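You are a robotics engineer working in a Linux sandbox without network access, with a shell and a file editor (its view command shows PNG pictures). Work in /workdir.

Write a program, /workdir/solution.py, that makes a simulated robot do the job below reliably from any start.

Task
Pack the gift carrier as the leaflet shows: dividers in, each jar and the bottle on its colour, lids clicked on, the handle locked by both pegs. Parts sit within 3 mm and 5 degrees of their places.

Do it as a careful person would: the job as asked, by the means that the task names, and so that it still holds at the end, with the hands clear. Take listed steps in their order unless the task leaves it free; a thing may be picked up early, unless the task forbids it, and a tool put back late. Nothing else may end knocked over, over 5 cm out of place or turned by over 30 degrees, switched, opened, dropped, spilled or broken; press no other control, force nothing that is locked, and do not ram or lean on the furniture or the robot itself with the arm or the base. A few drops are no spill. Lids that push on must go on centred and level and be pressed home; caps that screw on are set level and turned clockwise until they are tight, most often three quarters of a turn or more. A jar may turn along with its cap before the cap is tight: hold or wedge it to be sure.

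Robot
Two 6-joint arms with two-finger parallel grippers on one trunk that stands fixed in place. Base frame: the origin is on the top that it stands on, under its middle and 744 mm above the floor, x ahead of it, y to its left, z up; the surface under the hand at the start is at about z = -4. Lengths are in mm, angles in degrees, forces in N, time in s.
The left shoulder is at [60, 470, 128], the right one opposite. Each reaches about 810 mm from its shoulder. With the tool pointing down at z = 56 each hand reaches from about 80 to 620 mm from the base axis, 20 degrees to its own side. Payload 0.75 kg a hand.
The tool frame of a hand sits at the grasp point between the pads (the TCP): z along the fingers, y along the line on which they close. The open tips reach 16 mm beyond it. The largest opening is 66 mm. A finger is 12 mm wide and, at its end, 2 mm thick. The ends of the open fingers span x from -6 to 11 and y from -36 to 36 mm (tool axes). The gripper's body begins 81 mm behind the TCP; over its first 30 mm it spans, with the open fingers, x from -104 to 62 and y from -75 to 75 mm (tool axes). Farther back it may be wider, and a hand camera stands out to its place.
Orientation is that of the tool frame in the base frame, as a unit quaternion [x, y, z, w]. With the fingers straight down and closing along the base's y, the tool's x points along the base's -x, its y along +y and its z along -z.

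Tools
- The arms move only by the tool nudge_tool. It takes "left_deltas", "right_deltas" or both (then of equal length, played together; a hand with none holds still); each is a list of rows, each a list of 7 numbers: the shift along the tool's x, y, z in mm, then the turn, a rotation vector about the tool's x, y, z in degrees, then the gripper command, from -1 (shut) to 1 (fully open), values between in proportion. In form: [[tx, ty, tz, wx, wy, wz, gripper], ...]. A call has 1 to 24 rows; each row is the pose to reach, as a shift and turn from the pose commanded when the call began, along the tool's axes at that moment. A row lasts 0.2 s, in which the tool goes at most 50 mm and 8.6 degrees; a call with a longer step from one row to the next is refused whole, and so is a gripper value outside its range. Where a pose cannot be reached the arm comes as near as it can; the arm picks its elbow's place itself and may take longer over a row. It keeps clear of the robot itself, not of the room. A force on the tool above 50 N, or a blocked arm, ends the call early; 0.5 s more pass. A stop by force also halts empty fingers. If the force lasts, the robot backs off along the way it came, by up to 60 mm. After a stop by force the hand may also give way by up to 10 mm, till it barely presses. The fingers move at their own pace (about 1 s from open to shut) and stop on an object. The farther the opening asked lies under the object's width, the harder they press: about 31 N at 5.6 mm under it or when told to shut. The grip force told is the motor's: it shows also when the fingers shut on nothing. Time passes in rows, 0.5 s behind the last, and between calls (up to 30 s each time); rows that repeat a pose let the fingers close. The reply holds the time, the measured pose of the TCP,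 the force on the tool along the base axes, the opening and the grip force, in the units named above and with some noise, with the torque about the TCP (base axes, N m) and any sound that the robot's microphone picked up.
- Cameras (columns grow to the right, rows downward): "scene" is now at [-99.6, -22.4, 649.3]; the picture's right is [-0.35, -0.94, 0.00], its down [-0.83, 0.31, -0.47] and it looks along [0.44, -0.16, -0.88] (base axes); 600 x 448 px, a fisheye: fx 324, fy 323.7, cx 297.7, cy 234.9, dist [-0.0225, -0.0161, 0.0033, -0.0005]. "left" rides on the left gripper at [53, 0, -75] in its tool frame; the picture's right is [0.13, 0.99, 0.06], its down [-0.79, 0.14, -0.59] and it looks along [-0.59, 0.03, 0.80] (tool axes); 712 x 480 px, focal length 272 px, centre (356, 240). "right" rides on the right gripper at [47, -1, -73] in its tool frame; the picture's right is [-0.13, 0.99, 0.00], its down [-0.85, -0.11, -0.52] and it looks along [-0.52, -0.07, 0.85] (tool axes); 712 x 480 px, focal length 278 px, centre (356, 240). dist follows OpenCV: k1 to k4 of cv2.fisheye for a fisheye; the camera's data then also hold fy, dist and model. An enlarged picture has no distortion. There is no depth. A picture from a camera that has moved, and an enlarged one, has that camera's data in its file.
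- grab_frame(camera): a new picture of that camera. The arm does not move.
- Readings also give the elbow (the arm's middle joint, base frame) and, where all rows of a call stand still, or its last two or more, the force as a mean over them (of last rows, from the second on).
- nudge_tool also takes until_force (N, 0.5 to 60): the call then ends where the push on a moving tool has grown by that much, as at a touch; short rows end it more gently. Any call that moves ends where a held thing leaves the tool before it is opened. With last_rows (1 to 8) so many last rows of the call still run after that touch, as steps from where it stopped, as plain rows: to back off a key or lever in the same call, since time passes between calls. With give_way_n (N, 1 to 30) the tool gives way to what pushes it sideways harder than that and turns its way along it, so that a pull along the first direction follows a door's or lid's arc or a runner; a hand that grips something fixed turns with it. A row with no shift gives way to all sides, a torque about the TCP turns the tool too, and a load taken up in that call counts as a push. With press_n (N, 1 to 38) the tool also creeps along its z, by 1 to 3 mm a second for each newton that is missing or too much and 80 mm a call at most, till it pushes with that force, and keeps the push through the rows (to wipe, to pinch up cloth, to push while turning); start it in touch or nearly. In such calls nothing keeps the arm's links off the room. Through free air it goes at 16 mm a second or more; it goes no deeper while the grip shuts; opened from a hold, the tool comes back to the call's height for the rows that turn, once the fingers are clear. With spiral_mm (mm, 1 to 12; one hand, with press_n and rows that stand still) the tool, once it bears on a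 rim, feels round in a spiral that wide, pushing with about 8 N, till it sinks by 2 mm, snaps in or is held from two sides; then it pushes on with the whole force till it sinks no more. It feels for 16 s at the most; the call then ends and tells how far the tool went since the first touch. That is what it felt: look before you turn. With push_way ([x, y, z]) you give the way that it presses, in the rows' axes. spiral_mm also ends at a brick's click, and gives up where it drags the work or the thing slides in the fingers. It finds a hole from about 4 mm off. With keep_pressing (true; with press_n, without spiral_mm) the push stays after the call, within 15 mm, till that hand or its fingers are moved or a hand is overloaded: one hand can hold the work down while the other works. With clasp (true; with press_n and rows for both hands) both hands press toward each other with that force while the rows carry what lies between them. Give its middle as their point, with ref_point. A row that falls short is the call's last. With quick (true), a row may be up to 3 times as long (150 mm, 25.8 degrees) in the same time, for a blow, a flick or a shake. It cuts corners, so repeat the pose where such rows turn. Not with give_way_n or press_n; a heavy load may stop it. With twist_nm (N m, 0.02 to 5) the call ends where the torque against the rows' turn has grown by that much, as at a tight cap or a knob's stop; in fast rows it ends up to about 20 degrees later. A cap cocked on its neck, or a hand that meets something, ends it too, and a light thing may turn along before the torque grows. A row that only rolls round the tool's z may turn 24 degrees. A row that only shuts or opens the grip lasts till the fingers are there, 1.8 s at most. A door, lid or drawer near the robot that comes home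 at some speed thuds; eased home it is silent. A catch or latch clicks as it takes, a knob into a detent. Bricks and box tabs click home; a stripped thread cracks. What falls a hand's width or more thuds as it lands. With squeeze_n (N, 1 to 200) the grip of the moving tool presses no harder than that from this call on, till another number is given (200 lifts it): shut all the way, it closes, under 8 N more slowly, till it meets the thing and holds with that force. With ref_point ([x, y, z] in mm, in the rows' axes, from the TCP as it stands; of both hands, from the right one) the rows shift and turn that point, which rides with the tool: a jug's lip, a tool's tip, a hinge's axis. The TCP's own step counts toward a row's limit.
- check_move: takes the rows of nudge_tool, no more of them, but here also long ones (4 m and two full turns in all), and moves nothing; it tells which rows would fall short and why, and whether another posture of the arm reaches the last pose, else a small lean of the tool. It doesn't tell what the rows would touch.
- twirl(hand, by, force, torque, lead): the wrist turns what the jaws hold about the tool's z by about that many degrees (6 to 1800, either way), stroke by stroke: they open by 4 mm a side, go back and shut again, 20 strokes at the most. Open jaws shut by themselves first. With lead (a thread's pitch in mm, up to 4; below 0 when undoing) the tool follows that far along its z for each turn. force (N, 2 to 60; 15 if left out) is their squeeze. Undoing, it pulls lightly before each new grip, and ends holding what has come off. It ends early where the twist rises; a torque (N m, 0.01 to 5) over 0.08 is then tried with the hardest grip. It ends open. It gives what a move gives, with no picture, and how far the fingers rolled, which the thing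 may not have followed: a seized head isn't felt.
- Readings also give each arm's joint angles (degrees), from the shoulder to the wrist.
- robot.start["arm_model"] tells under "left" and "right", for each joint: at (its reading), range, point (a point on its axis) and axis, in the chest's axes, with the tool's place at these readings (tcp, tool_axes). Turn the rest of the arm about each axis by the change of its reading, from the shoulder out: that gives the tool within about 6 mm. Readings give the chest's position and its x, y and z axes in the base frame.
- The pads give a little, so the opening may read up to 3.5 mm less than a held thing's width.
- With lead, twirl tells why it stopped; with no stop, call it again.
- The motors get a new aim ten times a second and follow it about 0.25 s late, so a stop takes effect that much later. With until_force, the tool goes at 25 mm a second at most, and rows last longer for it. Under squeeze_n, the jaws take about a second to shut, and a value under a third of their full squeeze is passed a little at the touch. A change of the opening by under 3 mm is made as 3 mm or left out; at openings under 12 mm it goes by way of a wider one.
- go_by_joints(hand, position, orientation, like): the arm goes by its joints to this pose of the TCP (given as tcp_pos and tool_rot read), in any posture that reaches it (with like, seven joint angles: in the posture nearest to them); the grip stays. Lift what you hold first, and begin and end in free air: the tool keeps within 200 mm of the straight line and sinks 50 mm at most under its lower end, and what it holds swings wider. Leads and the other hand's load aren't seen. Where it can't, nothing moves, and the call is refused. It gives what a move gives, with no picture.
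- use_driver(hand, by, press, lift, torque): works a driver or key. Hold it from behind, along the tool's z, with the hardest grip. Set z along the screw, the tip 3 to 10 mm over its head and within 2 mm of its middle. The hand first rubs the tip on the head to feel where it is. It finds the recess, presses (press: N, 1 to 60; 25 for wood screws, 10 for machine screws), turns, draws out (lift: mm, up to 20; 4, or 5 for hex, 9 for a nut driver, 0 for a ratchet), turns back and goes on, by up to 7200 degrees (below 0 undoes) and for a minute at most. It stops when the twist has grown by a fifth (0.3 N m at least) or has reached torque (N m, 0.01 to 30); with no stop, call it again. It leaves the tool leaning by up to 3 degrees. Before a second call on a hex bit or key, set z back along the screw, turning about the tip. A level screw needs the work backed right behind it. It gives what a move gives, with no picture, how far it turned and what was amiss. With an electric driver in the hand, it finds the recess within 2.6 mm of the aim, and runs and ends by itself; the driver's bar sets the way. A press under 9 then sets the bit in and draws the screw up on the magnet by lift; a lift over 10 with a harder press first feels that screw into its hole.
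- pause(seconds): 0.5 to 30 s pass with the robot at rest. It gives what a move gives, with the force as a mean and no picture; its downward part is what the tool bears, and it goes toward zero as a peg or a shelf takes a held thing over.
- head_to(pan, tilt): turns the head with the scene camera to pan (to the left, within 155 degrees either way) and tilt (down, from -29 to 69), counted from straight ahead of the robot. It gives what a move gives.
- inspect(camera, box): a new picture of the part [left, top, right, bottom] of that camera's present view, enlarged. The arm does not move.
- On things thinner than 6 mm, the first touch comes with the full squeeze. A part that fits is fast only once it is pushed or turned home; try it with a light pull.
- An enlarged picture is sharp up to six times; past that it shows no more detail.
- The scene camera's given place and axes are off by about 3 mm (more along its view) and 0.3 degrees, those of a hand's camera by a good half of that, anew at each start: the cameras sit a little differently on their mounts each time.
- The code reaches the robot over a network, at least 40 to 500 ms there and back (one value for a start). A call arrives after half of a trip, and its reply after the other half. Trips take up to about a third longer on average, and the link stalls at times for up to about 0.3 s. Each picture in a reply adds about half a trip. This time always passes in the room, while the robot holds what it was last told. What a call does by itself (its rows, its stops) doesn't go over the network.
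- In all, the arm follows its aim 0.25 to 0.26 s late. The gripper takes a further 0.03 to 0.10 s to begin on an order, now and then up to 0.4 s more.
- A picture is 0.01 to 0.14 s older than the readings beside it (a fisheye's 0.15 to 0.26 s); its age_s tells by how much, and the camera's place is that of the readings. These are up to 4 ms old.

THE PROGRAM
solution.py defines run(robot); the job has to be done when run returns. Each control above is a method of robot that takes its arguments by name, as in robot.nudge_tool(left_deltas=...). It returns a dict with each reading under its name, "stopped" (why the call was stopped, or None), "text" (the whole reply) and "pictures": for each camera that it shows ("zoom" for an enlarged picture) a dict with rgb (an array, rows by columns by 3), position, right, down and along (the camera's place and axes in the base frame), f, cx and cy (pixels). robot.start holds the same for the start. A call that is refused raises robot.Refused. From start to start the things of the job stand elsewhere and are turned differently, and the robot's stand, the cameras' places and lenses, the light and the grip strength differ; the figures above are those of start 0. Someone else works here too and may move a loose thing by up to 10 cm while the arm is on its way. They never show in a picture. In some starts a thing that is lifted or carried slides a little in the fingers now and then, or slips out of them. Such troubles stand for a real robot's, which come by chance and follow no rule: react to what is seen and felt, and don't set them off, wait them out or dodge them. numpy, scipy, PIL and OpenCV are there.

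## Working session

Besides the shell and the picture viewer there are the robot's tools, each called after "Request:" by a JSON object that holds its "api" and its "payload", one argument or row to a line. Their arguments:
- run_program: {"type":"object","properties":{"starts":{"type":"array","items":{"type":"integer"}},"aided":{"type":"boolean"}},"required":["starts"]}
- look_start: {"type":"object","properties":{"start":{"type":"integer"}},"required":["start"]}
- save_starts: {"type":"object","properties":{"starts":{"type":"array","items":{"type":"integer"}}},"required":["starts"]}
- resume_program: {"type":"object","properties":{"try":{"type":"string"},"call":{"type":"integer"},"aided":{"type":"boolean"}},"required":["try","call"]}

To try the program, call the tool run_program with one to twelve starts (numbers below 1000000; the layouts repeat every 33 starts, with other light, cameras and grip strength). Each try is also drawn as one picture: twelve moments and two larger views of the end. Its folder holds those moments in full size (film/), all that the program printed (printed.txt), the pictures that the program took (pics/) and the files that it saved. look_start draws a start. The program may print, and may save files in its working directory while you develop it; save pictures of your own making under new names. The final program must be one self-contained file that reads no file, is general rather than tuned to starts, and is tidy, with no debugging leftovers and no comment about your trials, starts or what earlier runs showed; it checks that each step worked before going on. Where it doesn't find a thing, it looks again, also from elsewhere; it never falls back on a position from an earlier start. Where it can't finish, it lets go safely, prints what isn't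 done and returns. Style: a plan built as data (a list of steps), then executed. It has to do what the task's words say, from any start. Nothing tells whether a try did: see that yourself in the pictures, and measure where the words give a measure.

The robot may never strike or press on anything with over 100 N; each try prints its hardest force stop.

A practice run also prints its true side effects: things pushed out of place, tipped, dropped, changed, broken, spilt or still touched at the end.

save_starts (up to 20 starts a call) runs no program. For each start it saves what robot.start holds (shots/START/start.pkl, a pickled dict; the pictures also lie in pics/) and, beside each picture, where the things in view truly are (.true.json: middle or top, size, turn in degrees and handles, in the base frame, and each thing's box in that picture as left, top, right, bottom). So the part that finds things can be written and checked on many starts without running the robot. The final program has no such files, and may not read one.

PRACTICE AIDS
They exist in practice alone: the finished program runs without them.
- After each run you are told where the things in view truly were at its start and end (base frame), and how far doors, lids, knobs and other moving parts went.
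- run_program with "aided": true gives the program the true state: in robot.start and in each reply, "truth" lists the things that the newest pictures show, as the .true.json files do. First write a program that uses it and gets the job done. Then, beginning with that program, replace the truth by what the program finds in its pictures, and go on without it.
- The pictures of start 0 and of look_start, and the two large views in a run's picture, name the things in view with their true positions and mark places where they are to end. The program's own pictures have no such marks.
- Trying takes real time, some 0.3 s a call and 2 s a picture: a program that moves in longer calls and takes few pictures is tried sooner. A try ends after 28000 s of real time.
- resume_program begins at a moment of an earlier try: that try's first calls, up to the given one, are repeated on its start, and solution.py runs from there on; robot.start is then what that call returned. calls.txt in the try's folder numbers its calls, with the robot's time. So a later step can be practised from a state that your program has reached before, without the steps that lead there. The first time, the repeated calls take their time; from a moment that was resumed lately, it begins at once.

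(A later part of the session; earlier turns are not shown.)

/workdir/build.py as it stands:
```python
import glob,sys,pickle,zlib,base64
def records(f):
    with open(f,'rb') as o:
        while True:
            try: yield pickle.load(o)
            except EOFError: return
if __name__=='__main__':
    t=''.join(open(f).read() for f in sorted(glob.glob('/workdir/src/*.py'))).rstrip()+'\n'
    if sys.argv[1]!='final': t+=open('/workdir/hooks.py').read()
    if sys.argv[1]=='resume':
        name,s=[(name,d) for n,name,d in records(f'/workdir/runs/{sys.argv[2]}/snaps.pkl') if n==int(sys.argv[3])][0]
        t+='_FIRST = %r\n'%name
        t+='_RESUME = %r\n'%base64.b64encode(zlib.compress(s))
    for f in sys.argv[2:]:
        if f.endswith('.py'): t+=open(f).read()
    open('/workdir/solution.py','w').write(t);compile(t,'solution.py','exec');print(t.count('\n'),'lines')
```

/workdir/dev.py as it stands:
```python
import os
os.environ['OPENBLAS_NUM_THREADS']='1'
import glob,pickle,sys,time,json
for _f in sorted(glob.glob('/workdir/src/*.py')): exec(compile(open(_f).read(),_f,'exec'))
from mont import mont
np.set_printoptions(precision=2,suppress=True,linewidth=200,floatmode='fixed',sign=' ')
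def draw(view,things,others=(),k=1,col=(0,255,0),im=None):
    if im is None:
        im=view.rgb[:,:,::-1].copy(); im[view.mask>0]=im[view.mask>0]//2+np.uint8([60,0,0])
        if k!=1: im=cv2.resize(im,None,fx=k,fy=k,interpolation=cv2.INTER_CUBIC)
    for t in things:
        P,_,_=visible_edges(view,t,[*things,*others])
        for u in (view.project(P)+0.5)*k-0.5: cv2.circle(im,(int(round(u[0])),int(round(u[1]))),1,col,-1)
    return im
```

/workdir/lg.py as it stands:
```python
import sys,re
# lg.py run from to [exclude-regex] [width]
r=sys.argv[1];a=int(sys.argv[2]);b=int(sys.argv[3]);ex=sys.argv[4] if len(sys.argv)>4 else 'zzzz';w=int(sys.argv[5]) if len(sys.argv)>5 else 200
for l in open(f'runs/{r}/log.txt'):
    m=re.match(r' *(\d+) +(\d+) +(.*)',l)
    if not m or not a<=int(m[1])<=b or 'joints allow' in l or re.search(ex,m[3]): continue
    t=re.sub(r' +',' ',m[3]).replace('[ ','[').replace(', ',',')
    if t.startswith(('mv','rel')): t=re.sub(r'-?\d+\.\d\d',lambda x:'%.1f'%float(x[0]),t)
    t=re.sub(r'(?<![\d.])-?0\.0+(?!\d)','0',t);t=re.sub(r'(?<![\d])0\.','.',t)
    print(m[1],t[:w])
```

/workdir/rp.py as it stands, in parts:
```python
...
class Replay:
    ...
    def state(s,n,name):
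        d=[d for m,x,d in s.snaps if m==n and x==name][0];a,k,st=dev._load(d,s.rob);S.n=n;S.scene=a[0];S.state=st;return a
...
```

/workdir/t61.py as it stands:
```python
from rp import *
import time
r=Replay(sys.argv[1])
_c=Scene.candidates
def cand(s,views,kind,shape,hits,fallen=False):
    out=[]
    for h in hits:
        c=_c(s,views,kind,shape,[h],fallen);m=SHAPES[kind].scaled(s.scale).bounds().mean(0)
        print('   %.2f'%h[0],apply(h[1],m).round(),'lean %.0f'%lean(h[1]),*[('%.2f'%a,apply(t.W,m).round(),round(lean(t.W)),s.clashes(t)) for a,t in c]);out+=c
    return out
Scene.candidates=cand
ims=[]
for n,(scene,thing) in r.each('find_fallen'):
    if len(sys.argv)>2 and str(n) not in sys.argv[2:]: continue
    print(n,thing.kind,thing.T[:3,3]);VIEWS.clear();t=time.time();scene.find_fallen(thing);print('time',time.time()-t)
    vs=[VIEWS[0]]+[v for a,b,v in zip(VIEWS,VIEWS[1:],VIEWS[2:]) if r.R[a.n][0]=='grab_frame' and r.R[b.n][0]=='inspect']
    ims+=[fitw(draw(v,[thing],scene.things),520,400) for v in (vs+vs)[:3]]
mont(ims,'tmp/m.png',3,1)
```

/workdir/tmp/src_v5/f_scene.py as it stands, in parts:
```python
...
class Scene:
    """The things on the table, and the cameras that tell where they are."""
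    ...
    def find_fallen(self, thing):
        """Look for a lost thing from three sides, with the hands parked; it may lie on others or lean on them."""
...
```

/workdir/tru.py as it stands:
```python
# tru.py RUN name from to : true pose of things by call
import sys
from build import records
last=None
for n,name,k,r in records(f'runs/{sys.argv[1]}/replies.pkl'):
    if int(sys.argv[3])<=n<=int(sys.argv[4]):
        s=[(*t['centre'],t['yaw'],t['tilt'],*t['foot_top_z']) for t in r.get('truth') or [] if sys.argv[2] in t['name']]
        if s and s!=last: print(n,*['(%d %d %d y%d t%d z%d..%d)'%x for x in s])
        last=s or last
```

```bash
cd /workdir && for r in 52 50 42; do echo == $r; n=$(grep 'SETBACK the lid does not go in' runs/036_start$r/log.txt | head -1 | awk '{print $1}'); m=$(awk -v n=$n '$1<n && />take/{x=$1} END{print x}' runs/036_start$r/log.txt); python3 lg.py 036_start$r $m $((m+24)) '\| carrier\[|frame\[|TEXT|\] (jar|lid|peg|bottle|handle) [.0-9/]* \| (jar|lid|peg|bottle|handle)' 190; done
```

```text
== 52
462 >measure jar@[225,-93,4] right
462 fit [460,461,462] lid .78/189 jar .78/160 | jar[-.5 -.7 .2 0 0 0]
462 fit [460,461,462] lid .79/192 jar .78/159 carrier .84/791 | jar[0 -.1 0 0 0 0] carrier[0 0 0 0 0 0] tool[-.2 -.3 .3 -.1 0 0]
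462 MEASURED jar 1.4 0 [1.35 -.33 .19] [-.01 .04 0] seat [-64,-32]
462 >perform lid 2
462 >take right lid@[144,-257,-7] cost 5.4 tilt 0 seat q[67,-6,143,4,41,5]
463 mv 17 [145.1 -254.0 41.2] miss [.6 .6 -.7] [.2 -.1 .2] gap 60.0
463 >locate right lid@[144,-257,-7]
466 mv 2 [145.2 -252.5 31.1] miss [.6 -.2 1.1] [.2 .1 .1] gap 60.0
467 mv 4 [145.2 -252.5 12.9] miss [.5 .2 .9] [-.1 -.1 0] gap 60.0
468 fingers 0 46.2
469 mv 6 [145.2 -252.4 43.3] miss [.5 .5 -.2] [-.4 .1 -.4] gap 46.2
469 >click_on right
470 mv 19 [235.6 -30.6 103.9] miss [-1.0 1.0 -.2] [.1 0 .1] gap 46.2
470 >watch right
473 fit [471,472,473] lid .74/132 | pads[.4 0 -1.7 -.8 1.1 0]
473 fit [471,472,473] lid .74/132 | pads[.4 0 -1.7 -.9 1.2 0]
473 fit [471,472,473] lid .79/131 jar .41/200 carrier .85/624 | pads[-.1 -.1 .4 .6 -.5 0] carrier[0 0 0 0 0 0] tool[-.3 0 -.7 0 .1 0] jar[1.4 .2 0 0 0 0]
473 rel [-.9 1.5 25.4 .8 .3 0] pads [.3 -.1 -1.3 -.3 .6 0] fix [-.3 0 -.7 -.1 .1 0]
474 mv 4 [235.6 -28.9 93.7] miss [-.8 .1 -.5] [0 .3 .1] gap 46.2
475 mv 1 [235.6 -28.9 93.7] miss [-.7 -1.4 -2.1] [-.2 .1 -.3] gap 46.2
476 mv 1 [235.6 -28.9 93.7] miss [0 -1.1 -1.7] [-.1 -.1 0] gap 46.2
477 mv 1 [235.6 -28.9 93.7] miss [.5 -.6 -.4] [0 0 0] gap 46.2
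478 mv 5 [235.6 -28.9 84.7] miss [.2 1.3 5.1] [.4 -.1 -.1] gap 46.2
478 >watch right
481 fit [479,480,481] lid .84/129 | pads[.2 .1 .2 .5 -.6 0]
481 fit [479,480,481] lid .83/131 | pads[.1 .1 .2 .5 -.6 0]
481 fit [479,480,481] lid .84/130 jar .43/175 carrier .85/595 | pads[-.1 0 0 -.1 .3 0] carrier[0 0 0 0 0 0] tool[.4 .1 0 0 -.1 0] jar[.9 .7 0 0 0 0]
481 rel [.2 -.5 11.2 -.6 -.3 -.1] pads [.4 -.1 -1.1 .1 .4 0] fix [.1 .1 -.6 0 0 .1]
482 mv 3 [235.2 -28.0 99.8] miss [.4 1.3 .2] [-.1 -.2 -.2] gap 46.2
483 mv 3 [235.1 -27.9 93.8] miss [-.3 .7 .2] [-.1 -.2 -.1] gap 46.2
484 mv 1 [235.1 -27.9 93.8] miss [.5 .2 -.4] [-.1 .1 -.1] gap 46.2
485 mv 5 [235.1 -27.9 84.8] miss [1.8 1.6 5.0] [.4 -.5 -.3] gap 46.2
485 >watch right
== 50
568 >measure jar@[224,41,2] right
568 fit [566,567,568] jar .80/153 lid .78/204 | jar[-.2 -.2 .3 0 0 0]
568 fit [566,567,568] jar .81/153 lid .79/204 carrier .80/611 | jar[-.1 -.2 0 0 0 0] carrier[0 0 0 0 0 0] tool[-.2 -.5 .2 0 .2 .1]
568 MEASURED jar .6 0 [-.28 .43 .30] [0 -.02 0] seat [64,32]
568 >perform lid 4
568 >take right lid@[81,-337,-9] cost 8.1 tilt 40 seat q[78,10,138,2,74,1]
570 mv 26 [83.5 -327.1 39.2] miss [.9 .8 1.5] [.1 -.3 .1] gap 60.1
570 >locate right lid@[81,-337,-9]
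572 mv 3 [84.2 -327.0 29.0] miss [.2 -.1 -.3] [0 .1 .2] gap 60.1
573 mv 4 [84.2 -327.0 8.7] miss [-.5 0 0] [0 .1 -.3] gap 60.1
574 fingers 0 46.8
575 mv 6 [83.7 -327.3 38.5] miss [-.9 -1.6 -1.6] [-.2 .2 0] gap 46.8
575 >click_on right
576 mv 24 [303.2 -87.8 99.1] miss [.8 .9 3.4] [.4 .1 -.2] gap 46.8
576 >watch right
579 fit [577,578,579] lid .75/156 | pads[.1 .1 .1 .1 .7 0]
579 fit [577,578,579] lid .75/155 | pads[.1 .1 .1 0 .8 0]
579 fit [577,578,579] lid .81/156 jar .51/122 carrier .83/761 | pads[-.1 -.3 -.1 .2 -.1 .1] carrier[0 0 0 0 0 0] tool[.8 .8 -.1 0 0 0] jar[-.4 -2.7 0 0 0 0]
579 rel [2.1 2.3 28.6 .8 -.6 -.1] pads [0 -.3 0 .3 .7 .1] fix [.8 .8 -.1 0 0 0]
580 mv 5 [306.3 -87.8 90.1] miss [.8 1.1 4.1] [.3 .5 -.7] gap 46.8
581 mv 2 [306.3 -87.8 90.1] miss [.8 1.3 4.1] [.5 .6 -.8] gap 46.8
582 mv 2 [306.3 -87.8 90.1] miss [.8 1.3 4.1] [.5 .5 -.7] gap 46.8
583 mv 2 [306.3 -87.8 90.1] miss [.8 1.3 4.1] [.5 .4 -.6] gap 46.8
584 mv 7 [306.3 -87.8 81.1] miss [1.2 1.5 13.0] [1.2 .1 -.7] gap 46.8
584 >watch right
587 fit [585,586,587] lid .44/150 | pads[-1.0 -.1 -.2 -.3 -.2 -.1]
587 fit [585,586,587] lid .43/149 | pads[-1.0 0 -.2 -.1 -.2 0]
587 fit [585,586,587] lid .83/130 | pads[-.6 0 -1.3 1.8 24.7 .7]
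587 fit [585,586,587] lid .84/132 jar .54/108 carrier .83/757 | pads[.1 .1 -.1 .6 0 .2] carrier[0 0 0 0 0 0] tool[.2 -.2 .1 0 0 0] jar[.2 -2.0 0 0 0 0]
587 rel [3.0 3.4 21.1 22.6 -11.7 .7] pads [-.5 -.2 -1.4 2.7 25.4 .9] fix [1.0 .6 0 0 -.1 0]
588 mv 11 [303.4 -85.8 98.3] miss [1.6 -1.8 -.5] [-.1 -.8 .4] gap 46.4
588 SETBACK the lid does not go in
588 >recover
590 mv 20 [310.0 -370.0 320.0] miss [2.1 -.7 -9.7] [-.7 .6 .2] gap 46.4
== 42
690 >measure jar@[171,53,3] right
690 fit [688,689,690] jar .73/157 lid .79/226 | jar[.1 0 .2 0 0 0]
690 fit [688,689,690] jar .74/157 lid .78/226 carrier .83/750 | jar[.1 0 .1 0 0 0] carrier[0 0 0 0 0 0] tool[-.3 .1 -.2 0 .1 0]
690 MEASURED jar .7 0 [.42 .56 .25] [-.01 -.02 0] seat [0,30]
690 >perform lid 3
690 >take left lid@[502,301,-7] cost 5.8 tilt 0 seat q[-20,32,85,0,63,-19]
692 mv 27 [310.0 -370.0 320.0] miss [-.1 -.1 -.5] [-.1 .1 0] gap 40.0
693 mv 24 [504.7 301.4 40.0] miss [.5 -.6 -.3] [.1 -.1 -.2] gap 56.6
693 >locate left lid@[502,301,-7]
696 mv 2 [505.6 301.9 30.0] miss [-.2 .3 -.7] [0 .3 .1] gap 56.6
697 mv 3 [505.6 301.9 12.5] miss [-.1 .8 .8] [.1 -.1 -.1] gap 56.6
698 mv 1 [505.6 301.9 12.5] miss [-.5 .2 -1.6] [.2 .2 -.1] gap 56.6
699 mv 1 [505.6 301.9 12.5] miss [.7 -.4 2.1] [0 -.5 .2] gap 56.6
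700 mv 1 [505.6 301.9 12.5] miss [1.0 -.8 .8] [-.1 -.2 .1] gap 56.6
701 fingers 0 43.8
702 mv 5 [506.7 300.9 43.1] miss [-.5 .1 -.5] [0 -.2 -.1] gap 43.8
702 >click_on left
704 mv 33 [170.5 110.3 98.5] miss [-1.5 0 -.8] [.1 .2 -.5] gap 43.8
704 >watch left
707 fit [705,706,707] lid .80/133 | pads[.1 .2 -.5 .3 .2 0]
707 fit [705,706,707] lid .80/133 | pads[.1 .2 -.5 .3 .2 0]
707 fit [705,706,707] lid .79/134 jar .68/117 carrier .82/694 | pads[.1 0 -.2 0 .2 0] carrier[0 0 0 0 0 0] tool[.1 .2 .4 .1 -.1 0] jar[0 .1 0 0 0 0]
707 rel [.3 1.4 22.8 .7 0 -.6] pads [.2 .2 -.7 .3 .4 0] fix [.1 .2 .4 .1 -.1 0]
708 mv 3 [170.4 110.0 88.9] miss [-.4 1.1 -.8] [.2 .2 .2] gap 43.8
709 mv 1 [170.4 110.0 88.9] miss [.1 -.2 -.9] [-.1 -.2 0] gap 43.8
710 mv 5 [170.4 110.0 79.9] miss [.1 -2.0 5.2] [-.5 -.2 -.1] gap 43.8
710 >watch left
713 fit [711,712,713] lid .81/129 | pads[.1 0 -.2 .1 .8 0]
713 fit [711,712,713] lid .81/129 | pads[.1 0 -.2 .1 .8 0]
713 fit [711,712,713] lid .82/128 jar .71/108 carrier .83/666 | pads[-.1 0 .2 0 0 0] carrier[0 0 0 0 0 0] tool[.3 0 -.2 0 0 0] jar[-.2 0 .1 0 0 0]
713 rel [-2.2 0 10.6 .6 .2 -.3] pads [.2 .1 -.7 .4 1.2 0] fix [.5 .2 .2 .1 -.1 0]
714 mv 3 [170.3 110.0 95.0] miss [.1 -.5 -.3] [-.1 .1 0] gap 43.8
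```

```bash
cd /workdir && echo 52; ./py tru.py 036_start52 cinnamon 200 1128; grep 'RELEASE\|SETBACK\|FOUND' runs/036_start52/log.txt | cut -c1-100; echo 50; ./py tru.py 036_start50 coriander 300 890; grep 'RELEASE\|SETBACK\|FOUND' runs/036_start50/log.txt | cut -c1-100 | head -12; echo 42; ./py tru.py 036_start42 anise 200 760;  grep 'RELEASE\|SETBACK\|FOUND\|MEASURED jar' runs/036_start42/log.txt | cut -c1-130 | head -34; echo 47;  ./py tru.py 036_start47 bottle 300 939; grep 'RELEASE\|FOUND\|MEASURED bot' runs/036_start47/log.txt | cut -c1-130
```

```text
52
200 (271 -176 26 y-88 t0 z-6..59)
236 (271 -177 54 y-89 t0 z21..87)
237 (237 -32 86 y-103 t1 z53..119)
241 (236 -29 74 y-103 t0 z41..107)
242 (237 -29 67 y-103 t0 z34..100)
246 (237 -28 56 y-103 t0 z23..90)
247 (237 -28 47 y-103 t0 z14..80)
248 (237 -28 37 y-103 t0 z4..70)
249 (236 -31 39 y-103 t0 z6..72)
250 (237 -29 37 y-103 t1 z4..70)
251 (236 -30 41 y-103 t0 z8..74)
252 (237 -29 37 y-103 t0 z4..70)
253 (236 -30 42 y-103 t0 z9..75)
254 (237 -30 37 y-103 t1 z4..71)
255 (237 -30 37 y-103 t0 z4..70)
377 (242 -25 37 y-108 t0 z4..70)
403 (242 -26 37 y-107 t0 z4..70)
478 (242 -25 37 y-107 t0 z4..70)
489 (241 -25 37 y-107 t0 z4..70)
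494 (242 -25 37 y-107 t0 z4..70)
613 (242 -25 37 y-106 t0 z4..70)
653 (239 -25 37 y-106 t0 z4..70)
657 (237 -28 37 y-106 t0 z4..70)
658 (237 -29 37 y-106 t0 z4..70)
659 (237 -30 37 y-106 t0 z4..70)
667 (236 -30 37 y-106 t0 z4..70)
668 (236 -31 37 y-106 t0 z4..70)
1062 (236 -30 37 y-106 t0 z4..70)
1109 (236 -31 37 y-106 t0 z4..70)
 177   229    RELEASE jar [ 402.00 -123.00   57.00] 5 17
 179   231    SETBACK released
 195   238     FOUND jar [ 415.00 -128.00   27.00] lean 1
 376   456    RELEASE bottle [211.00 -45.00  87.00] 12 18
 378   459    SETBACK released
 394   466     FOUND bottle [164.00 -16.00  58.00] lean 98
 574   646    SETBACK the lid does not go in
 679   760     SETBACK the lid is not where it was seen
 886   978    RELEASE handle [ 334.00   88.00   58.00] 8 21
 888   980    SETBACK released
 904   986     FOUND handle [ 358.00   77.00    6.00] lean 90
 923  1019     SETBACK the handle is not where it was seen
 953  1059     SETBACK the handle is not where it was seen
 969  1066     FOUND handle [ 337.00    8.00    6.00] lean 90
50
300 (413 -146 23 y-46 t0 z-10..56)
324 (414 -147 23 y-46 t0 z-10..57)
325 (413 -147 54 y-46 t0 z21..87)
326 (291 -83 83 y-43 t0 z50..117)
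327 (291 -83 83 y-43 t0 z50..116)
330 (292 -82 74 y-43 t0 z40..107)
331 (292 -82 63 y-43 t0 z30..97)
335 (292 -82 53 y-43 t0 z20..86)
336 (292 -82 43 y-43 t0 z10..77)
337 (293 -81 34 y-43 t0 z1..67)
338 (290 -84 36 y-43 t1 z2..69)
339 (292 -81 35 y-43 t1 z2..69)
340 (291 -82 40 y-43 t1 z6..73)
341 (292 -81 34 y-43 t1 z1..68)
342 (291 -83 39 y-43 t1 z6..73)
343 (291 -83 34 y-43 t1 z1..68)
344 (292 -83 34 y-43 t0 z1..67)
458 (295 -83 34 y-41 t0 z1..67)
580 (296 -83 34 y-41 t1 z1..68)
584 (296 -82 34 y-41 t1 z1..68)
586 (296 -82 34 y-40 t1 z1..68)
588 (296 -86 37 y-31 t7 z0..73)
589 (296 -86 37 y-31 t8 z0..74)
590 (295 -86 34 y-32 t0 z1..67)
  60   136    RELEASE long divider [ 256.00   76.00   55.00] 9 14
  62   139    SETBACK released
  78   146     NOT FOUND long divider [ 260.00   26.00   75.00] lean 0
  99   208   SETBACK no long divider for it is to be seen
 115   216     FOUND long divider [ 269.00   39.00   33.00] lean 93
 457   742    RELEASE lid [253.00 -85.00 100.00] 14 21
 459   746    SETBACK released
 475   753     NOT FOUND lid [240.00 -58.00 108.00] lean 0
 588   946    SETBACK the lid does not go in
 604   953     NOT FOUND lid [240.00 -58.00 108.00] lean 0
 639  1043     SETBACK the lid is not where it was seen
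 655  1051     NOT FOUND lid [ 132.00  214.00   15.00] lean 90
42
200 (448 -347 25 y-86 t0 z-6..56)
339 (449 -346 25 y-86 t0 z-6..56)
340 (448 -345 54 y-86 t0 z23..85)
341 (448 -326 117 y-83 t0 z85..148)
342 (446 -331 25 y-83 t0 z-6..56)
408 (446 -330 25 y-83 t0 z-6..56)
409 (445 -330 55 y-83 t0 z24..86)
410 (210 58 148 y24 t63 z110..185)
411 (210 58 147 y24 t63 z109..185)
412 (211 58 147 y24 t63 z109..185)
414 (211 58 147 y25 t63 z109..185)
419 (316 -361 303 y39 t56 z260..346)
421 (313 -359 310 y40 t59 z268..352)
428 (296 -120 27 y117 t62 z-15..68)
431 (299 -120 22 y103 t75 z-16..61)
432 (299 -120 16 y89 t89 z-15..48)
434 (299 -119 16 y88 t90 z-15..47)
448 (300 -119 15 y88 t90 z-15..46)
449 (299 -118 45 y88 t90 z14..75)
450 (280 27 105 y0 t126 z62..148)
451 (170 113 101 y-103 t177 z69..133)
452 (170 112 101 y-103 t177 z69..134)
453 (347 -253 256 y-35 t171 z220..291)
454 (311 -365 294 y-11 t169 z258..330)
455 (312 -365 298 y-9 t172 z263..333)
457 (312 -365 298 y-9 t172 z263..332)
458 (312 -365 298 y-9 t173 z263..332)
462 (302 -120 36 y69 t179 z5..68)
465 (305 -117 31 y69 t179 z-1..62)
466 (305 -118 25 y69 t179 z-7..56)
467 (306 -117 26 y69 t179 z-5..58)
468 (307 -117 25 y70 t180 z-6..56)
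478 (306 -117 25 y70 t180 z-6..56)
479 (306 -116 54 y70 t180 z23..85)
480 (168 111 80 y90 t180 z49..111)
484 (168 111 70 y90 t180 z39..101)
485 (167 112 62 y89 t180 z31..94)
489 (168 112 54 y90 t179 z22..85)
490 (168 112 44 y90 t179 z13..76)
491 (169 112 35 y90 t179 z3..66)
492 (168 112 40 y90 t180 z9..71)
493 (169 112 35 y90 t179 z3..66)
494 (169 112 35 y89 t180 z4..66)
710 (169 111 35 y89 t180 z3..66)
714 (169 111 35 y89 t180 z4..66)
718 (169 111 35 y89 t180 z3..66)
722 (169 111 35 y89 t180 z4..66)
726 (169 111 35 y89 t180 z3..66)
730 (169 111 35 y89 t180 z4..66)
733 (169 110 35 y89 t180 z3..66)
737 (169 110 35 y89 t180 z4..66)
741 (169 110 35 y89 t180 z3..66)
745 (169 110 35 y89 t180 z4..66)
747 (169 109 35 y89 t179 z3..66)
751 (169 109 35 y89 t180 z4..66)
759 (169 108 35 y89 t180 z3..66)
  60   123    RELEASE long divider [ 340.00  265.00   57.00] 3 16
  62   126    SETBACK released
  76   131     FOUND long divider [ 325.00  268.00   14.00] lean 89
  84   152    SETBACK the left arm was stopped: stopped in row 5 (left hand): the held thing left the tool; the commanded pose is 
  98   158     FOUND long divider [ 326.00  267.00   14.00] lean 90
 126   210     SETBACK the carrier is not where it was seen
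 298   399     MEASURED jar 1.3 0.0 [ 1.15 -0.53  0.41] [ 0.00  0.01 -0.00] seat [-60, 30]
 332   438     MEASURED jar 0.8 0.0 [ 0.23  0.62  0.35] [-0.00  0.00  0.00] seat [0, 30]
 341   454    RELEASE jar [ 441.00 -328.00   86.00] 6 35
 343   456    SETBACK released
 355   462     FOUND jar [ 441.00 -333.00   31.00] lean 49
 358   469     SETBACK the jar is not where it was seen
 370   475     FOUND jar [ 449.00 -338.00   28.00] lean 136
 373   493     SETBACK the jar is not where it was seen
 385   500     FOUND jar [ 444.00 -336.00   30.00] lean 48
 388   507     SETBACK the jar is not where it was seen
 400   513     FOUND jar [ 451.00 -339.00   28.00] lean 136
 416   551     SETBACK the jar is not where it was seen
 430   569      SETBACK the jar is not to be seen in the fingers
 451   604    SETBACK the right arm fell short of a pose
 498   661     MEASURED jar 0.6 0.0 [ 0.09 -0.57  0.05] [ 0.00 -0.01  0.00] seat [60, 30]
 525   694     MEASURED jar 0.6 0.0 [ 0.40 -0.11  0.40] [ 0.01  0.02 -0.00] seat [-60, -30]
 552   728     MEASURED jar 0.8 0.0 [ 0.53  0.16  0.57] [ 0.01 -0.00  0.00] seat [60, -30]
 564   749    RELEASE bottle [ 276.00   43.00   68.00] 22 28
 566   752    SETBACK released
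 583   760     FOUND bottle [351.00  -4.00  15.00] lean 92
 652   846     MEASURED jar 0.6 0.0 [-0.56 -0.08  0.21] [ 0.02  0.03 -0.00] seat [-60, 30]
 690   888     MEASURED jar 0.7 0.0 [ 0.42  0.56  0.25] [-0.01 -0.02 -0.00] seat [0, 30]
 793   985    SETBACK the lid does not go in
 905  1085    SETBACK the lid does not go in
1020  1186    SETBACK the lid does not go in
1135  1288    SETBACK the lid does not go in
1249  1390    SETBACK the lid does not go in
1363  1490    SETBACK the lid does not go in
47
300 (168 -378 39 y145 t0 z-5..83)
426 (168 -379 39 y145 t0 z-5..83)
427 (167 -381 67 y145 t0 z22..111)
428 (294 -25 130 y-86 t0 z86..174)
429 (294 -2 92 y-79 t0 z47..136)
433 (296 -1 80 y-79 t0 z36..124)
434 (296 -1 72 y-80 t0 z27..116)
438 (295 0 61 y-79 t0 z17..105)
439 (295 0 54 y-79 t0 z10..98)
440 (296 1 48 y-79 t0 z4..92)
441 (295 0 49 y-79 t0 z5..93)
442 (296 1 48 y-79 t0 z4..92)
443 (294 -2 52 y-79 t1 z8..96)
444 (295 -1 48 y-79 t0 z4..92)
674 (291 2 48 y-80 t0 z4..92)
800 (292 3 48 y-79 t0 z4..92)
852 (292 3 48 y-80 t0 z4..92)
  60   132    RELEASE long divider [ 292.00   87.00   60.00] 9 15
  78   141     FOUND long divider [ 292.00   86.00   51.00] lean 0
 202   306    RELEASE jar [268.00 -74.00  56.00] 8 12
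 220   316     FOUND jar [285.00 -64.00  46.00] lean 48
 315   440     FOUND jar [ 353.00 -252.00   24.00] lean 1
 449   629     MEASURED bottle 1.1 0.0 [-0.56  0.68  0.64] [ 0.03 -0.03  0.00] seat [0, -28]
 494   700    RELEASE lid [  92.00 -107.00   53.00] 2 15
 512   710     FOUND lid [  94.00 -106.00    2.00] lean 0
 663   923     MEASURED bottle 0.9 0.0 [-0.42  0.63  0.55] [-0.01 -0.04 -0.00] seat [0, -28]
 673   941    RELEASE handle [ 375.00   36.00   60.00] 8 18
 691   950     FOUND handle [404.00 -10.00   6.00] lean 90
 745  1060    RELEASE peg [ 185.00  210.00   30.00] 21 33
 763  1070     FOUND peg [ 161.00  175.00    2.00] lean 1
 875  1245     MEASURED bottle 4.3 0.0 [ 2.13  3.69  0.61] [ 0.00 -0.04  0.00] seat [0, -28]
```

```bash
cd /workdir && cat > stack.py <<'E'
import cv2,sys,numpy as np
ims=[cv2.imread(f) for f in sys.argv[1:]];w=max(a.shape[1] for a in ims)
cv2.imwrite('tmp/m.png',np.vstack([np.pad(x,((0,0),(0,w-x.shape[1]),(0,0))) for x in ims]))
E
i=0; for x in "50 lid 1" "35 long 1" "36 short 1" "42 jar 1"; do set -- $x; n=$(grep ">find_fallen $2" runs/036_start$1/log.txt | sed -n ${3}p | awk '{print $1}'); echo == $1; ./py t61.py 036_start$1 $n | cut -c1-120 | head -9; ./py tru.py 036_start$1 $2 $((n-11)) $((n+3)) | tail -1; i=$((i+1)); cp tmp/m.png tmp/m$i.png; done; ./py stack.py tmp/m[1-4].png
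```

```text
== 50
468 lid [240.49 -57.77  99.87]
   0.34 [267.00 -89.00  61.00] lean 75 ('0.81', array([267.00, -87.00,  63.00]), 107, False)
   0.32 [223.00 -22.00  48.00] lean 11 ('0.80', array([228.00, -23.00,  45.00]), 2, True)
   0.31 [226.00 -23.00  45.00] lean 18
   0.30 [224.00 -24.00  49.00] lean 10 ('0.72', array([228.00, -22.00,  46.00]), 3, True)
   0.30 [228.00 -21.00  49.00] lean 15 ('0.72', array([228.00, -21.00,  47.00]), 14, True)
   0.30 [227.00 -19.00  49.00] lean 7 ('0.75', array([227.00, -22.00,  46.00]), 2, True)
   0.30 [229.00 -20.00  49.00] lean 11
   0.30 [226.00 -24.00  49.00] lean 11
457 (108 -2 -1 y96 t0 z-10..7) (227 -86 64 y68 t0 z56..72) (78 -335 -1 y-39 t0 z-10..7)
== 35
67 long divider [ 218.02   28.97   61.30]
   0.62 [ 218.00   28.00   34.00] lean 90
time 2.5739314556121826
57 (221 29 35 y79 t87 z7..63)
== 36
176 short divider [ 199.41  228.01   62.46]
   0.52 [ 167.00  224.00   15.00] lean 87
time 1.8064143657684326
166 (169 224 13 y54 t87 z-3..28) (216 22 22 y-9 t0 z7..38)
== 42
352 jar [ 444.33 -290.03   86.78]
   0.64 [ 452.00 -342.00   23.00] lean 42
   0.62 [ 449.00 -339.00   31.00] lean 48 ('0.88', array([ 445.00, -336.00,   30.00]), 48, False)
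   0.62 [ 455.00 -344.00   17.00] lean 43 ('0.88', array([ 451.00, -340.00,   30.00]), 40, False)
   0.62 [ 459.00 -347.00   20.00] lean 49
   0.62 [ 446.00 -338.00   28.00] lean 43 ('0.88', array([ 441.00, -334.00,   30.00]), 45, False)
   0.62 [ 452.00 -341.00   23.00] lean 40 ('0.88', array([ 447.00, -338.00,   30.00]), 41, False)
   0.62 [ 460.00 -346.00   12.00] lean 42
   0.61 [ 446.00 -337.00   28.00] lean 43 ('0.88', array([ 445.00, -336.00,   30.00]), 41, False)
342 (446 -331 25 y-83 t0 z-6..56) (173 52 35 y-1 t0 z4..66) (180 -7 35 y17 t0 z4..66) (312 -297 25 y-93 t0 z-6..56) (426 -223 25 y-153 t0 z-6..56) (142 -165 1 y58 t0 z-6..9) (502 304 1 y-93 t0 z-6..9) (172 -345 1 y-69 t0 z-6..9)
```

View /workdir/tmp/m.png

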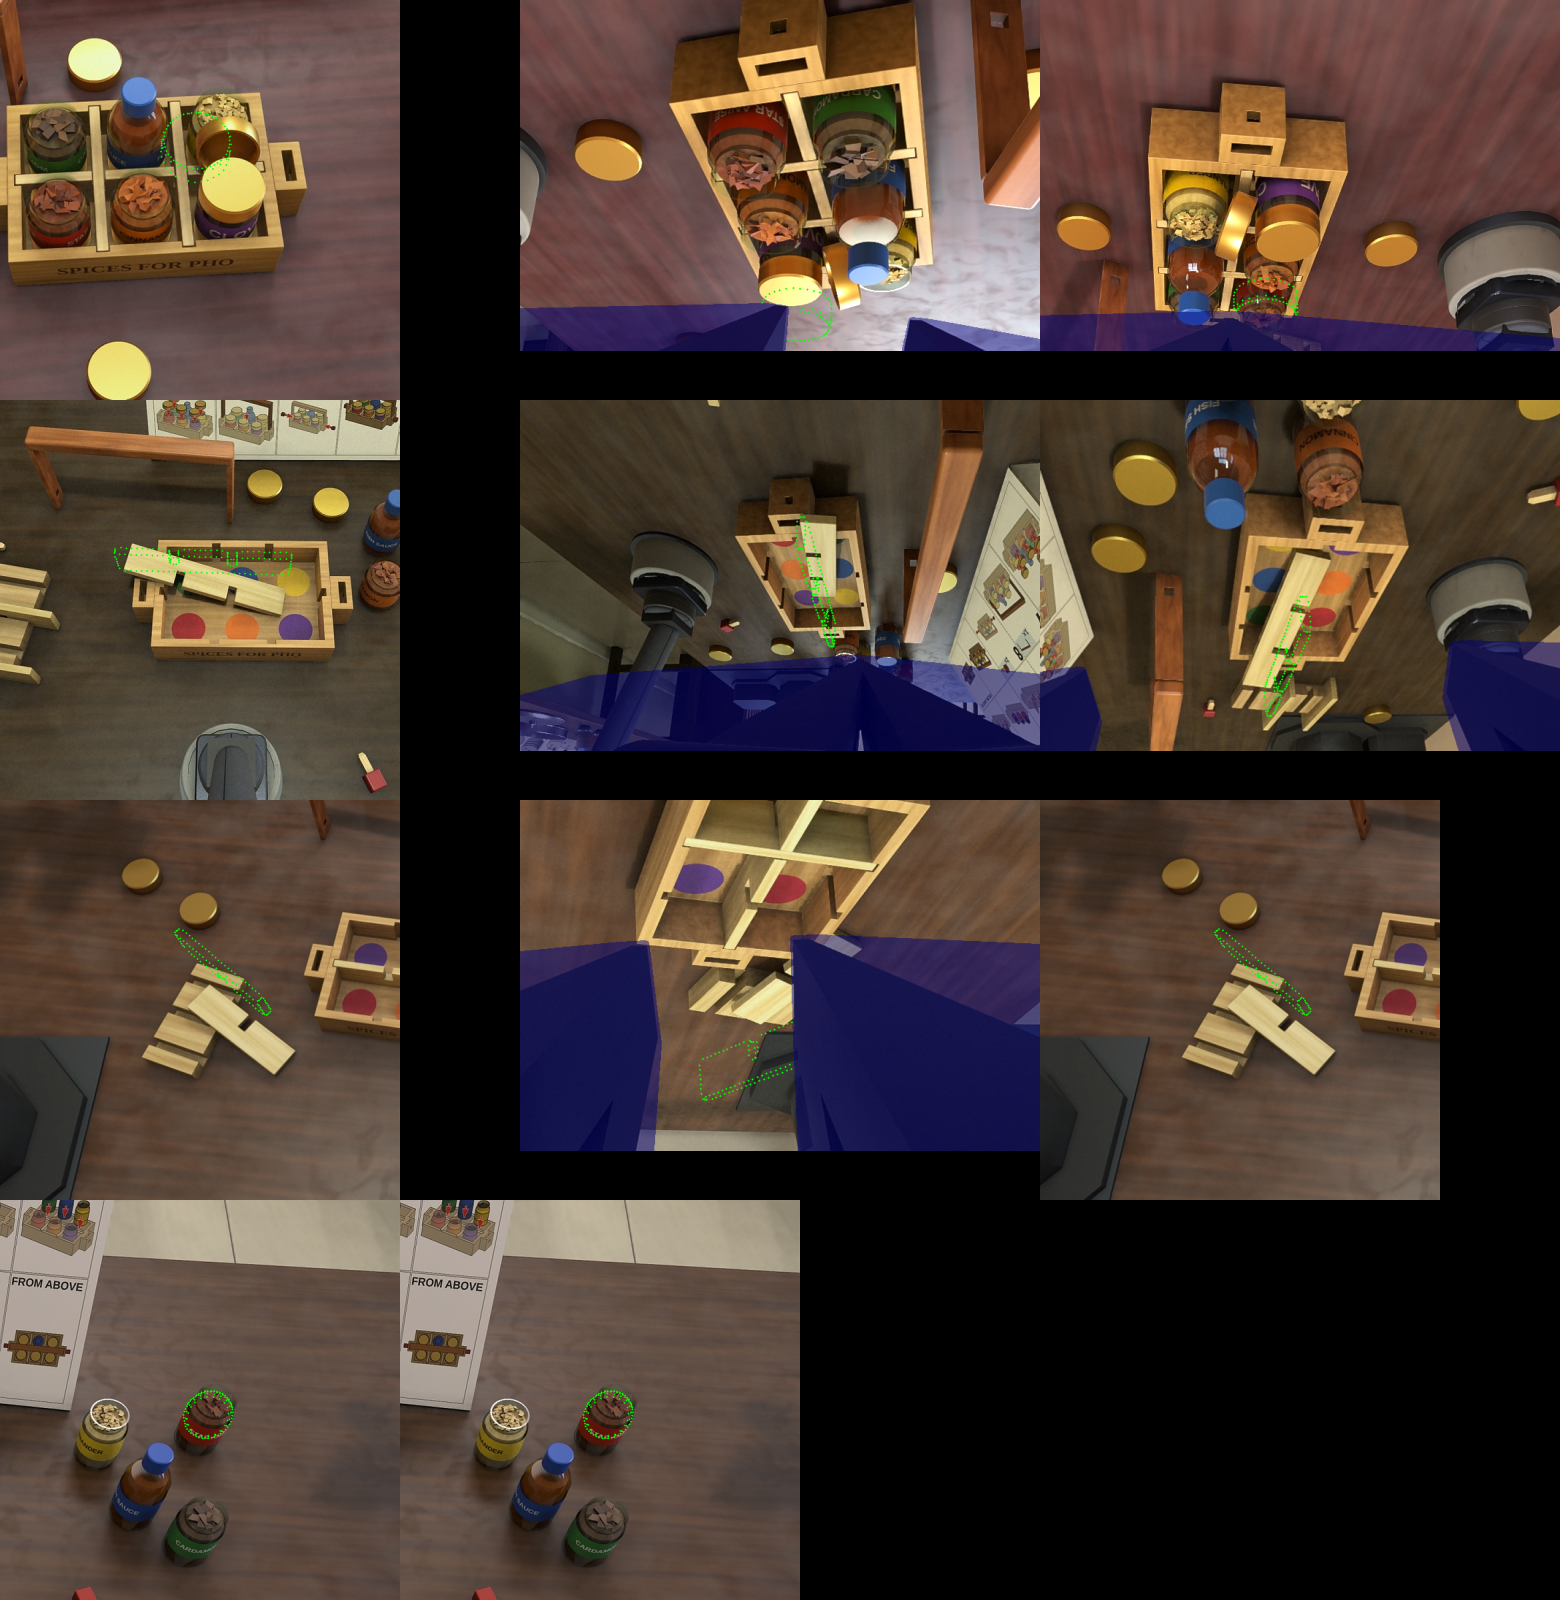

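```bash
cd /workdir && cat > t71.py <<'E'
from rp import *
for run,n in (('036_start35',67),('036_start36',176),('036_start50',71)):
    r=Replay(run);n=min(m for m,x,d in r.snaps if x=='find_fallen' and m>=n-4);scene,thing=r.state(n,'find_fallen')
    _t=Scene.tint;_r=Scene.refit
    Scene.tint=lambda *a:(lambda x:(print('tint',x),x)[1])(_t(*a));Scene.refit=lambda *a,**k:(lambda x:(print('refit',x),x)[1])(_r(*a,**k))
    print(run);scene.find_fallen(thing);Scene.tint=_t;Scene.refit=_r
E
./py t71.py | cut -c1-100 | head -20; python3 lg.py 036_start36 300 385 '\| carrier\[|frame\[|TEXT|^mv|scene |>search|>perform|>locate' 190; ./py tru.py 036_start36 short 300 385 | cut -c1-45; python3 lg.py 036_start52 904 970 '\| carrier\[|frame\[|TEXT|^mv|scene |>search|>perform|>locate' 170;  ./py tru.py 036_start52 handle 900 970
```

```text
036_start35
refit (np.float64(0.8469123993830486), np.float64(1.2893081761006289))
tint (np.float32(47.101833), np.float32(0.23649761))
036_start36
refit (np.float64(0.7417904612753259), np.float64(1.1322314049586777))
tint (np.float32(48.683838), np.float32(0.21058081))
036_start50
refit (np.float64(0.8546434980466115), np.float64(1.4))
tint (np.float32(48.51275), np.float32(0.2128211))
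refit (np.float64(0.8526445407989803), np.float64(1.4))
tint (np.float32(48.35177), np.float32(0.21271764))
301 fit [301] short divider .72/48 | short divider[-2.4 0 1.7 0 .5 0]
301 fit [301] short divider .54/56 | short divider[-2.5 0 -5.8 0 1.2 0]
301 fit [301] short divider .59/50 | short divider[-3.5 0 -5.7 0 .6 0]
301 fit [301] short divider .71/44 | short divider[-2.3 .1 -1.5 0 .8 0]
307 fit [307] short divider .61/82 | short divider[-1.1 0 -1.5 0 3.5 0]
307 fit [307] short divider .67/83 | short divider[-1.6 .2 1.4 0 .1 0]
307 fit [307] short divider .61/76 | short divider[-3.4 -.2 -.6 0 -.3 0]
307 fit [307] short divider .49/107 | short divider[.7 .2 -1.6 0 -3.3 0]
307 SETBACK no short divider for it is to be seen
307 >recover
316 >find_fallen short divider@[199,228,62]
321 NOT FOUND short divider [199.00 228.00 78.00] lean 1
325 fit [325] short divider .66/66 | short divider[1.7 0 .2 0 .8 0]
325 fit [325] short divider 0/0 | short divider[-2.9 -.6 6.0 0 1.2 0]
325 fit [325] short divider 0/0 | short divider[1.7 .5 -6.3 0 1.4 -.1]
325 fit [325] short divider .75/18 | short divider[2.6 0 -4.2 0 4.2 0]
325 fit [325] short divider 0/0 | short divider[.4 1.7 -6.8 0 1.0 -.1]
325 fit [325] short divider .51/89 | short divider[-.1 3.2 1.2 0 0 .8]
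327 fit [327] short divider .78/85 | short divider[-1.8 .1 .5 0 -2.3 0]
327 fit [327] short divider .69/91 | short divider[1.9 .1 -.6 0 1.7 0]
327 fit [327] short divider .57/86 | short divider[3.5 .4 -1.8 0 0 1.8]
329 fit [329] short divider .35/93 | short divider[.5 -.2 2.4 0 -.3 0]
331 fit [331] short divider .79/83 | short divider[-1.7 .2 -.5 0 -1.3 0]
331 fit [331] short divider .69/92 | short divider[-1.4 -.2 -1.5 0 2.5 0]
331 fit [331] short divider .47/89 | short divider[-.5 1.1 -1.3 0 0 -5.2]
331 fit [331] short divider .47/118 | short divider[-.2 -.1 1.2 0 -.1 0]
331 fit [331] short divider .49/94 | short divider[.2 1.1 -2.9 0 0 9.2]
331 >take left short divider@[184,212,1] cost 29.1 tilt 90 [241.0,-59.0] q[-73,4,130,0,46,59]
334 fit [333,334] short divider .59/87 | short divider[.3 2.7 17.1 1.9 -1.6 -1.8] tool[.1 -.1 -.4 .1 .1 0]
334 fit [333,334] short divider .61/84 | short divider[0 .2 .1 0 .1 -.2] tool[0 0 -.2 0 0 0]
338 fingers 0 30.2
339 >hold_out left
340 >watch left
342 fit [341,342] short divider .38/141 | pads[-.7 .8 .1 2.6 -1.3 -1.1]
342 fit [341,342] short divider .37/142 | pads[-.7 .7 .1 2.1 -1.3 -1.0]
342 fit [341,342] short divider .38/142 | pads[-.7 .7 .1 2.1 -1.3 -1.0]
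342 fit [341,342] short divider .16/192 | pads[-9.1 -.9 12.0 -.5 -19.6 .4]
342 fit [341,342] short divider .35/142 | pads[.8 .1 -4.9 2.5 -8.8 .3]
342 SETBACK the short divider is not to be seen in the fingers
342 >take right short divider@[241,-60,165] cost 7.2 tilt 16 seat q[51,-5,116,47,45,28]
345 fit [344,345] short divider .50/155 | short divider[1.8 -2.9 -.2 -4.5 1.4 .9] tool[.2 -.2 .3 .3 .2 0]
345 fit [344,345] short divider .52/158 | short divider[.2 -.2 -.1 -.1 -.2 0] tool[.1 -.1 0 .1 .1 0]
345 SETBACK the short divider is not where it was seen
345 >recover
355 >put_aside left
355 >set_down left
356 >watch left
358 fit [357,358] short divider .33/69 | pads[-.6 .1 .4 0 -.6 .2]
358 fit [357,358] short divider .32/70 | pads[-.6 .1 .4 0 -.6 .1]
358 fit [357,358] short divider .33/62 | pads[-.5 .1 -2.5 -.1 -8.3 .1]
358 fit [357,358] short divider .30/67 | pads[-9.4 .1 -15.8 .1 -1.1 .1]
358 fit [357,358] short divider .33/62 | pads[-.5 .2 -2.6 0 -8.2 .1]
358 SETBACK the short divider is not to be seen in the fingers
361 >let_go left
362 fingers 38.4 38.4
365 fit [364,365] short divider .43/80 | short divider[-.2 1.0 -.4 -1.5 -.2 0] tool[.3 -.1 -.8 0 .2 0]
365 fit [364,365] short divider .44/84 | short divider[-.3 1.2 .2 -.4 .1 -1.2] tool[.2 0 -.5 0 .1 0]
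365 SETBACK the short divider is not where it was seen
365 >recover
374 >find_fallen short divider@[75,239,1]
377 FOUND short divider [65.00 185.00 12.00] lean 100
377 >take left short divider@[80,185,15] cost 27.2 tilt 90 [329.0,-70.0] q[-97,0,132,10,58,-11]
380 fit [379,380] short divider .78/132 | short divider[7.6 -9.2 5.8 1.7 -.2 7.9] tool[0 .4 -.5 -.4 0 0]
380 fit [379,380] short divider .79/130 | short divider[.5 -.8 0 -.2 0 .8] tool[0 0 0 -.1 0 0]
383 fingers 0 0
383 SETBACK the fingers did not shut on the short divider
300 (169 224 13 y54 t87 z-3..28) (216 22 22 y
332 (121 187 1 y49 t90 z-3..5) (216 22 22 y-9
338 (121 187 1 y50 t90 z-3..5) (216 22 22 y-9
339 (120 188 31 y49 t90 z27..35) (216 22 22 y
340 (306 -58 153 y-166 t50 z122..184) (216 22
348 (310 302 318 y80 t88 z279..357) (216 22 2
349 (309 303 314 y84 t86 z274..354) (216 22 2
350 (309 303 314 y84 t86 z274..353) (216 22 2
356 (62 179 16 y90 t87 z10..23) (216 22 22 y-
359 (61 180 7 y90 t87 z0..13) (216 22 22 y-9 
360 (61 179 1 y90 t89 z-3..5) (216 22 22 y-9 
362 (61 179 1 y90 t90 z-3..5) (216 22 22 y-9 
383 (77 178 1 y91 t91 z-3..5) (216 22 22 y-9 
384 (77 178 1 y91 t90 z-3..5) (216 22 22 y-9 
904 FOUND handle [358.00 77.00 6.00] lean 90
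904 >take left handle@[291,76,6] cost 17.5 tilt 45 [360.0,0] q[-31,46,72,-25,102,152]
907 fit [906,907] handle .78/297 | handle[.3 -.1 -.2 .3 -.1 0] tool[0 0 .1 .4 0 0]
907 fit [906,907] handle .78/297 | handle[.1 .1 0 0 -.1 -.1] tool[0 .1 .2 .1 0 0]
912 fingers 0 5.8
913 >set_down left
915 >watch left
917 fit [916,917] handle .68/192 | pads[-1.2 -.1 1.1 1.0 -1.5 -.4]
917 fit [916,917] handle .68/193 | pads[-.9 -.1 1.5 .9 -1.2 -.4]
917 fit [916,917] handle .71/194 | pads[-.8 .1 .5 .1 -.8 0]
917 rel [1.8 4.0 8.5 2.5 -1.1 .7] pads [-2.0 -.1 1.6 1.1 -2.3 -.4] fix [0 0 0 0 0 0]
920 >let_go left
921 fingers 13.4 13.8
923 fit [923] handle .39/56 | handle[.6 -6.0 .1 0 0 -3.6] tool[0 0 -.2 0 0 0]
923 fit [923] handle .41/57 | handle[0 0 0 0 0 .1] tool[0 0 0 0 0 0]
923 SETBACK the handle is not where it was seen
923 >recover
932 >take left handle@[270,16,6] cost 18.1 tilt 45 [360.0,0] q[-37,45,74,-31,97,143]
935 fit [934,935] handle .79/287 | handle[.2 -1.1 .4 -.4 -.1 .2] tool[.1 .3 .7 .1 .2 0]
935 fit [934,935] handle .78/287 | handle[0 -.2 .1 -.1 0 0] tool[.1 .1 .5 .1 .2 0]
942 fingers 0 5.6
943 >set_down left
945 >watch left
947 fit [946,947] handle .67/190 | pads[-.9 0 1.0 .5 -.9 -.4]
947 fit [946,947] handle .74/196 | pads[-.8 -.2 .6 .5 -2.3 -.1]
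947 fit [946,947] handle .75/196 | pads[-.3 0 0 .1 -.3 0]
947 rel [1.3 3.5 10.4 2.6 -.9 .2] pads [-1.2 -.3 .6 .6 -2.6 -.1] fix [0 0 0 0 0 0]
950 >let_go left
951 fingers 13.4 13.6
953 fit [953] handle .36/57 | handle[-3.6 -6.2 .1 0 0 -.8] tool[0 0 -.2 -.2 0 0]
953 fit [953] handle .36/58 | handle[-.1 -.1 0 0 0 0] tool[0 0 0 -.1 0 0]
953 SETBACK the handle is not where it was seen
953 >recover
962 >find_fallen handle@[361,-2,-7]
969 FOUND handle [337.00 8.00 6.00] lean 90
969 >take right handle@[271,2,7] cost 19.5 tilt 90 [300.0,-240.0] q[48,42,69,27,52,-61]
970 fingers 20.8 21.1
900 (361 80 6 y-89 t90 z-6..19)
912 (361 78 6 y-89 t90 z-6..19)
913 (362 80 34 y-89 t90 z20..48)
914 (363 1 92 y-89 t1 z25..160)
915 (362 3 71 y-89 t1 z2..140)
916 (362 3 70 y-89 t1 z2..139)
917 (362 3 70 y-89 t1 z1..139)
918 (364 2 69 y-90 t2 z1..136)
919 (364 1 61 y-91 t3 z-7..129)
921 (365 1 61 y-91 t1 z-7..128)
922 (339 25 6 y-84 t90 z-6..19)
942 (339 24 6 y-84 t90 z-6..19)
943 (340 26 33 y-84 t90 z19..48)
944 (365 3 75 y-90 t1 z7..144)
945 (365 2 71 y-90 t1 z2..139)
946 (365 3 70 y-90 t1 z1..139)
948 (366 3 64 y-90 t2 z-4..132)
949 (366 2 61 y-90 t2 z-7..128)
950 (366 1 61 y-90 t3 z-6..129)
951 (367 1 61 y-90 t2 z-7..128)
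952 (340 11 6 y-84 t90 z-6..19)
```

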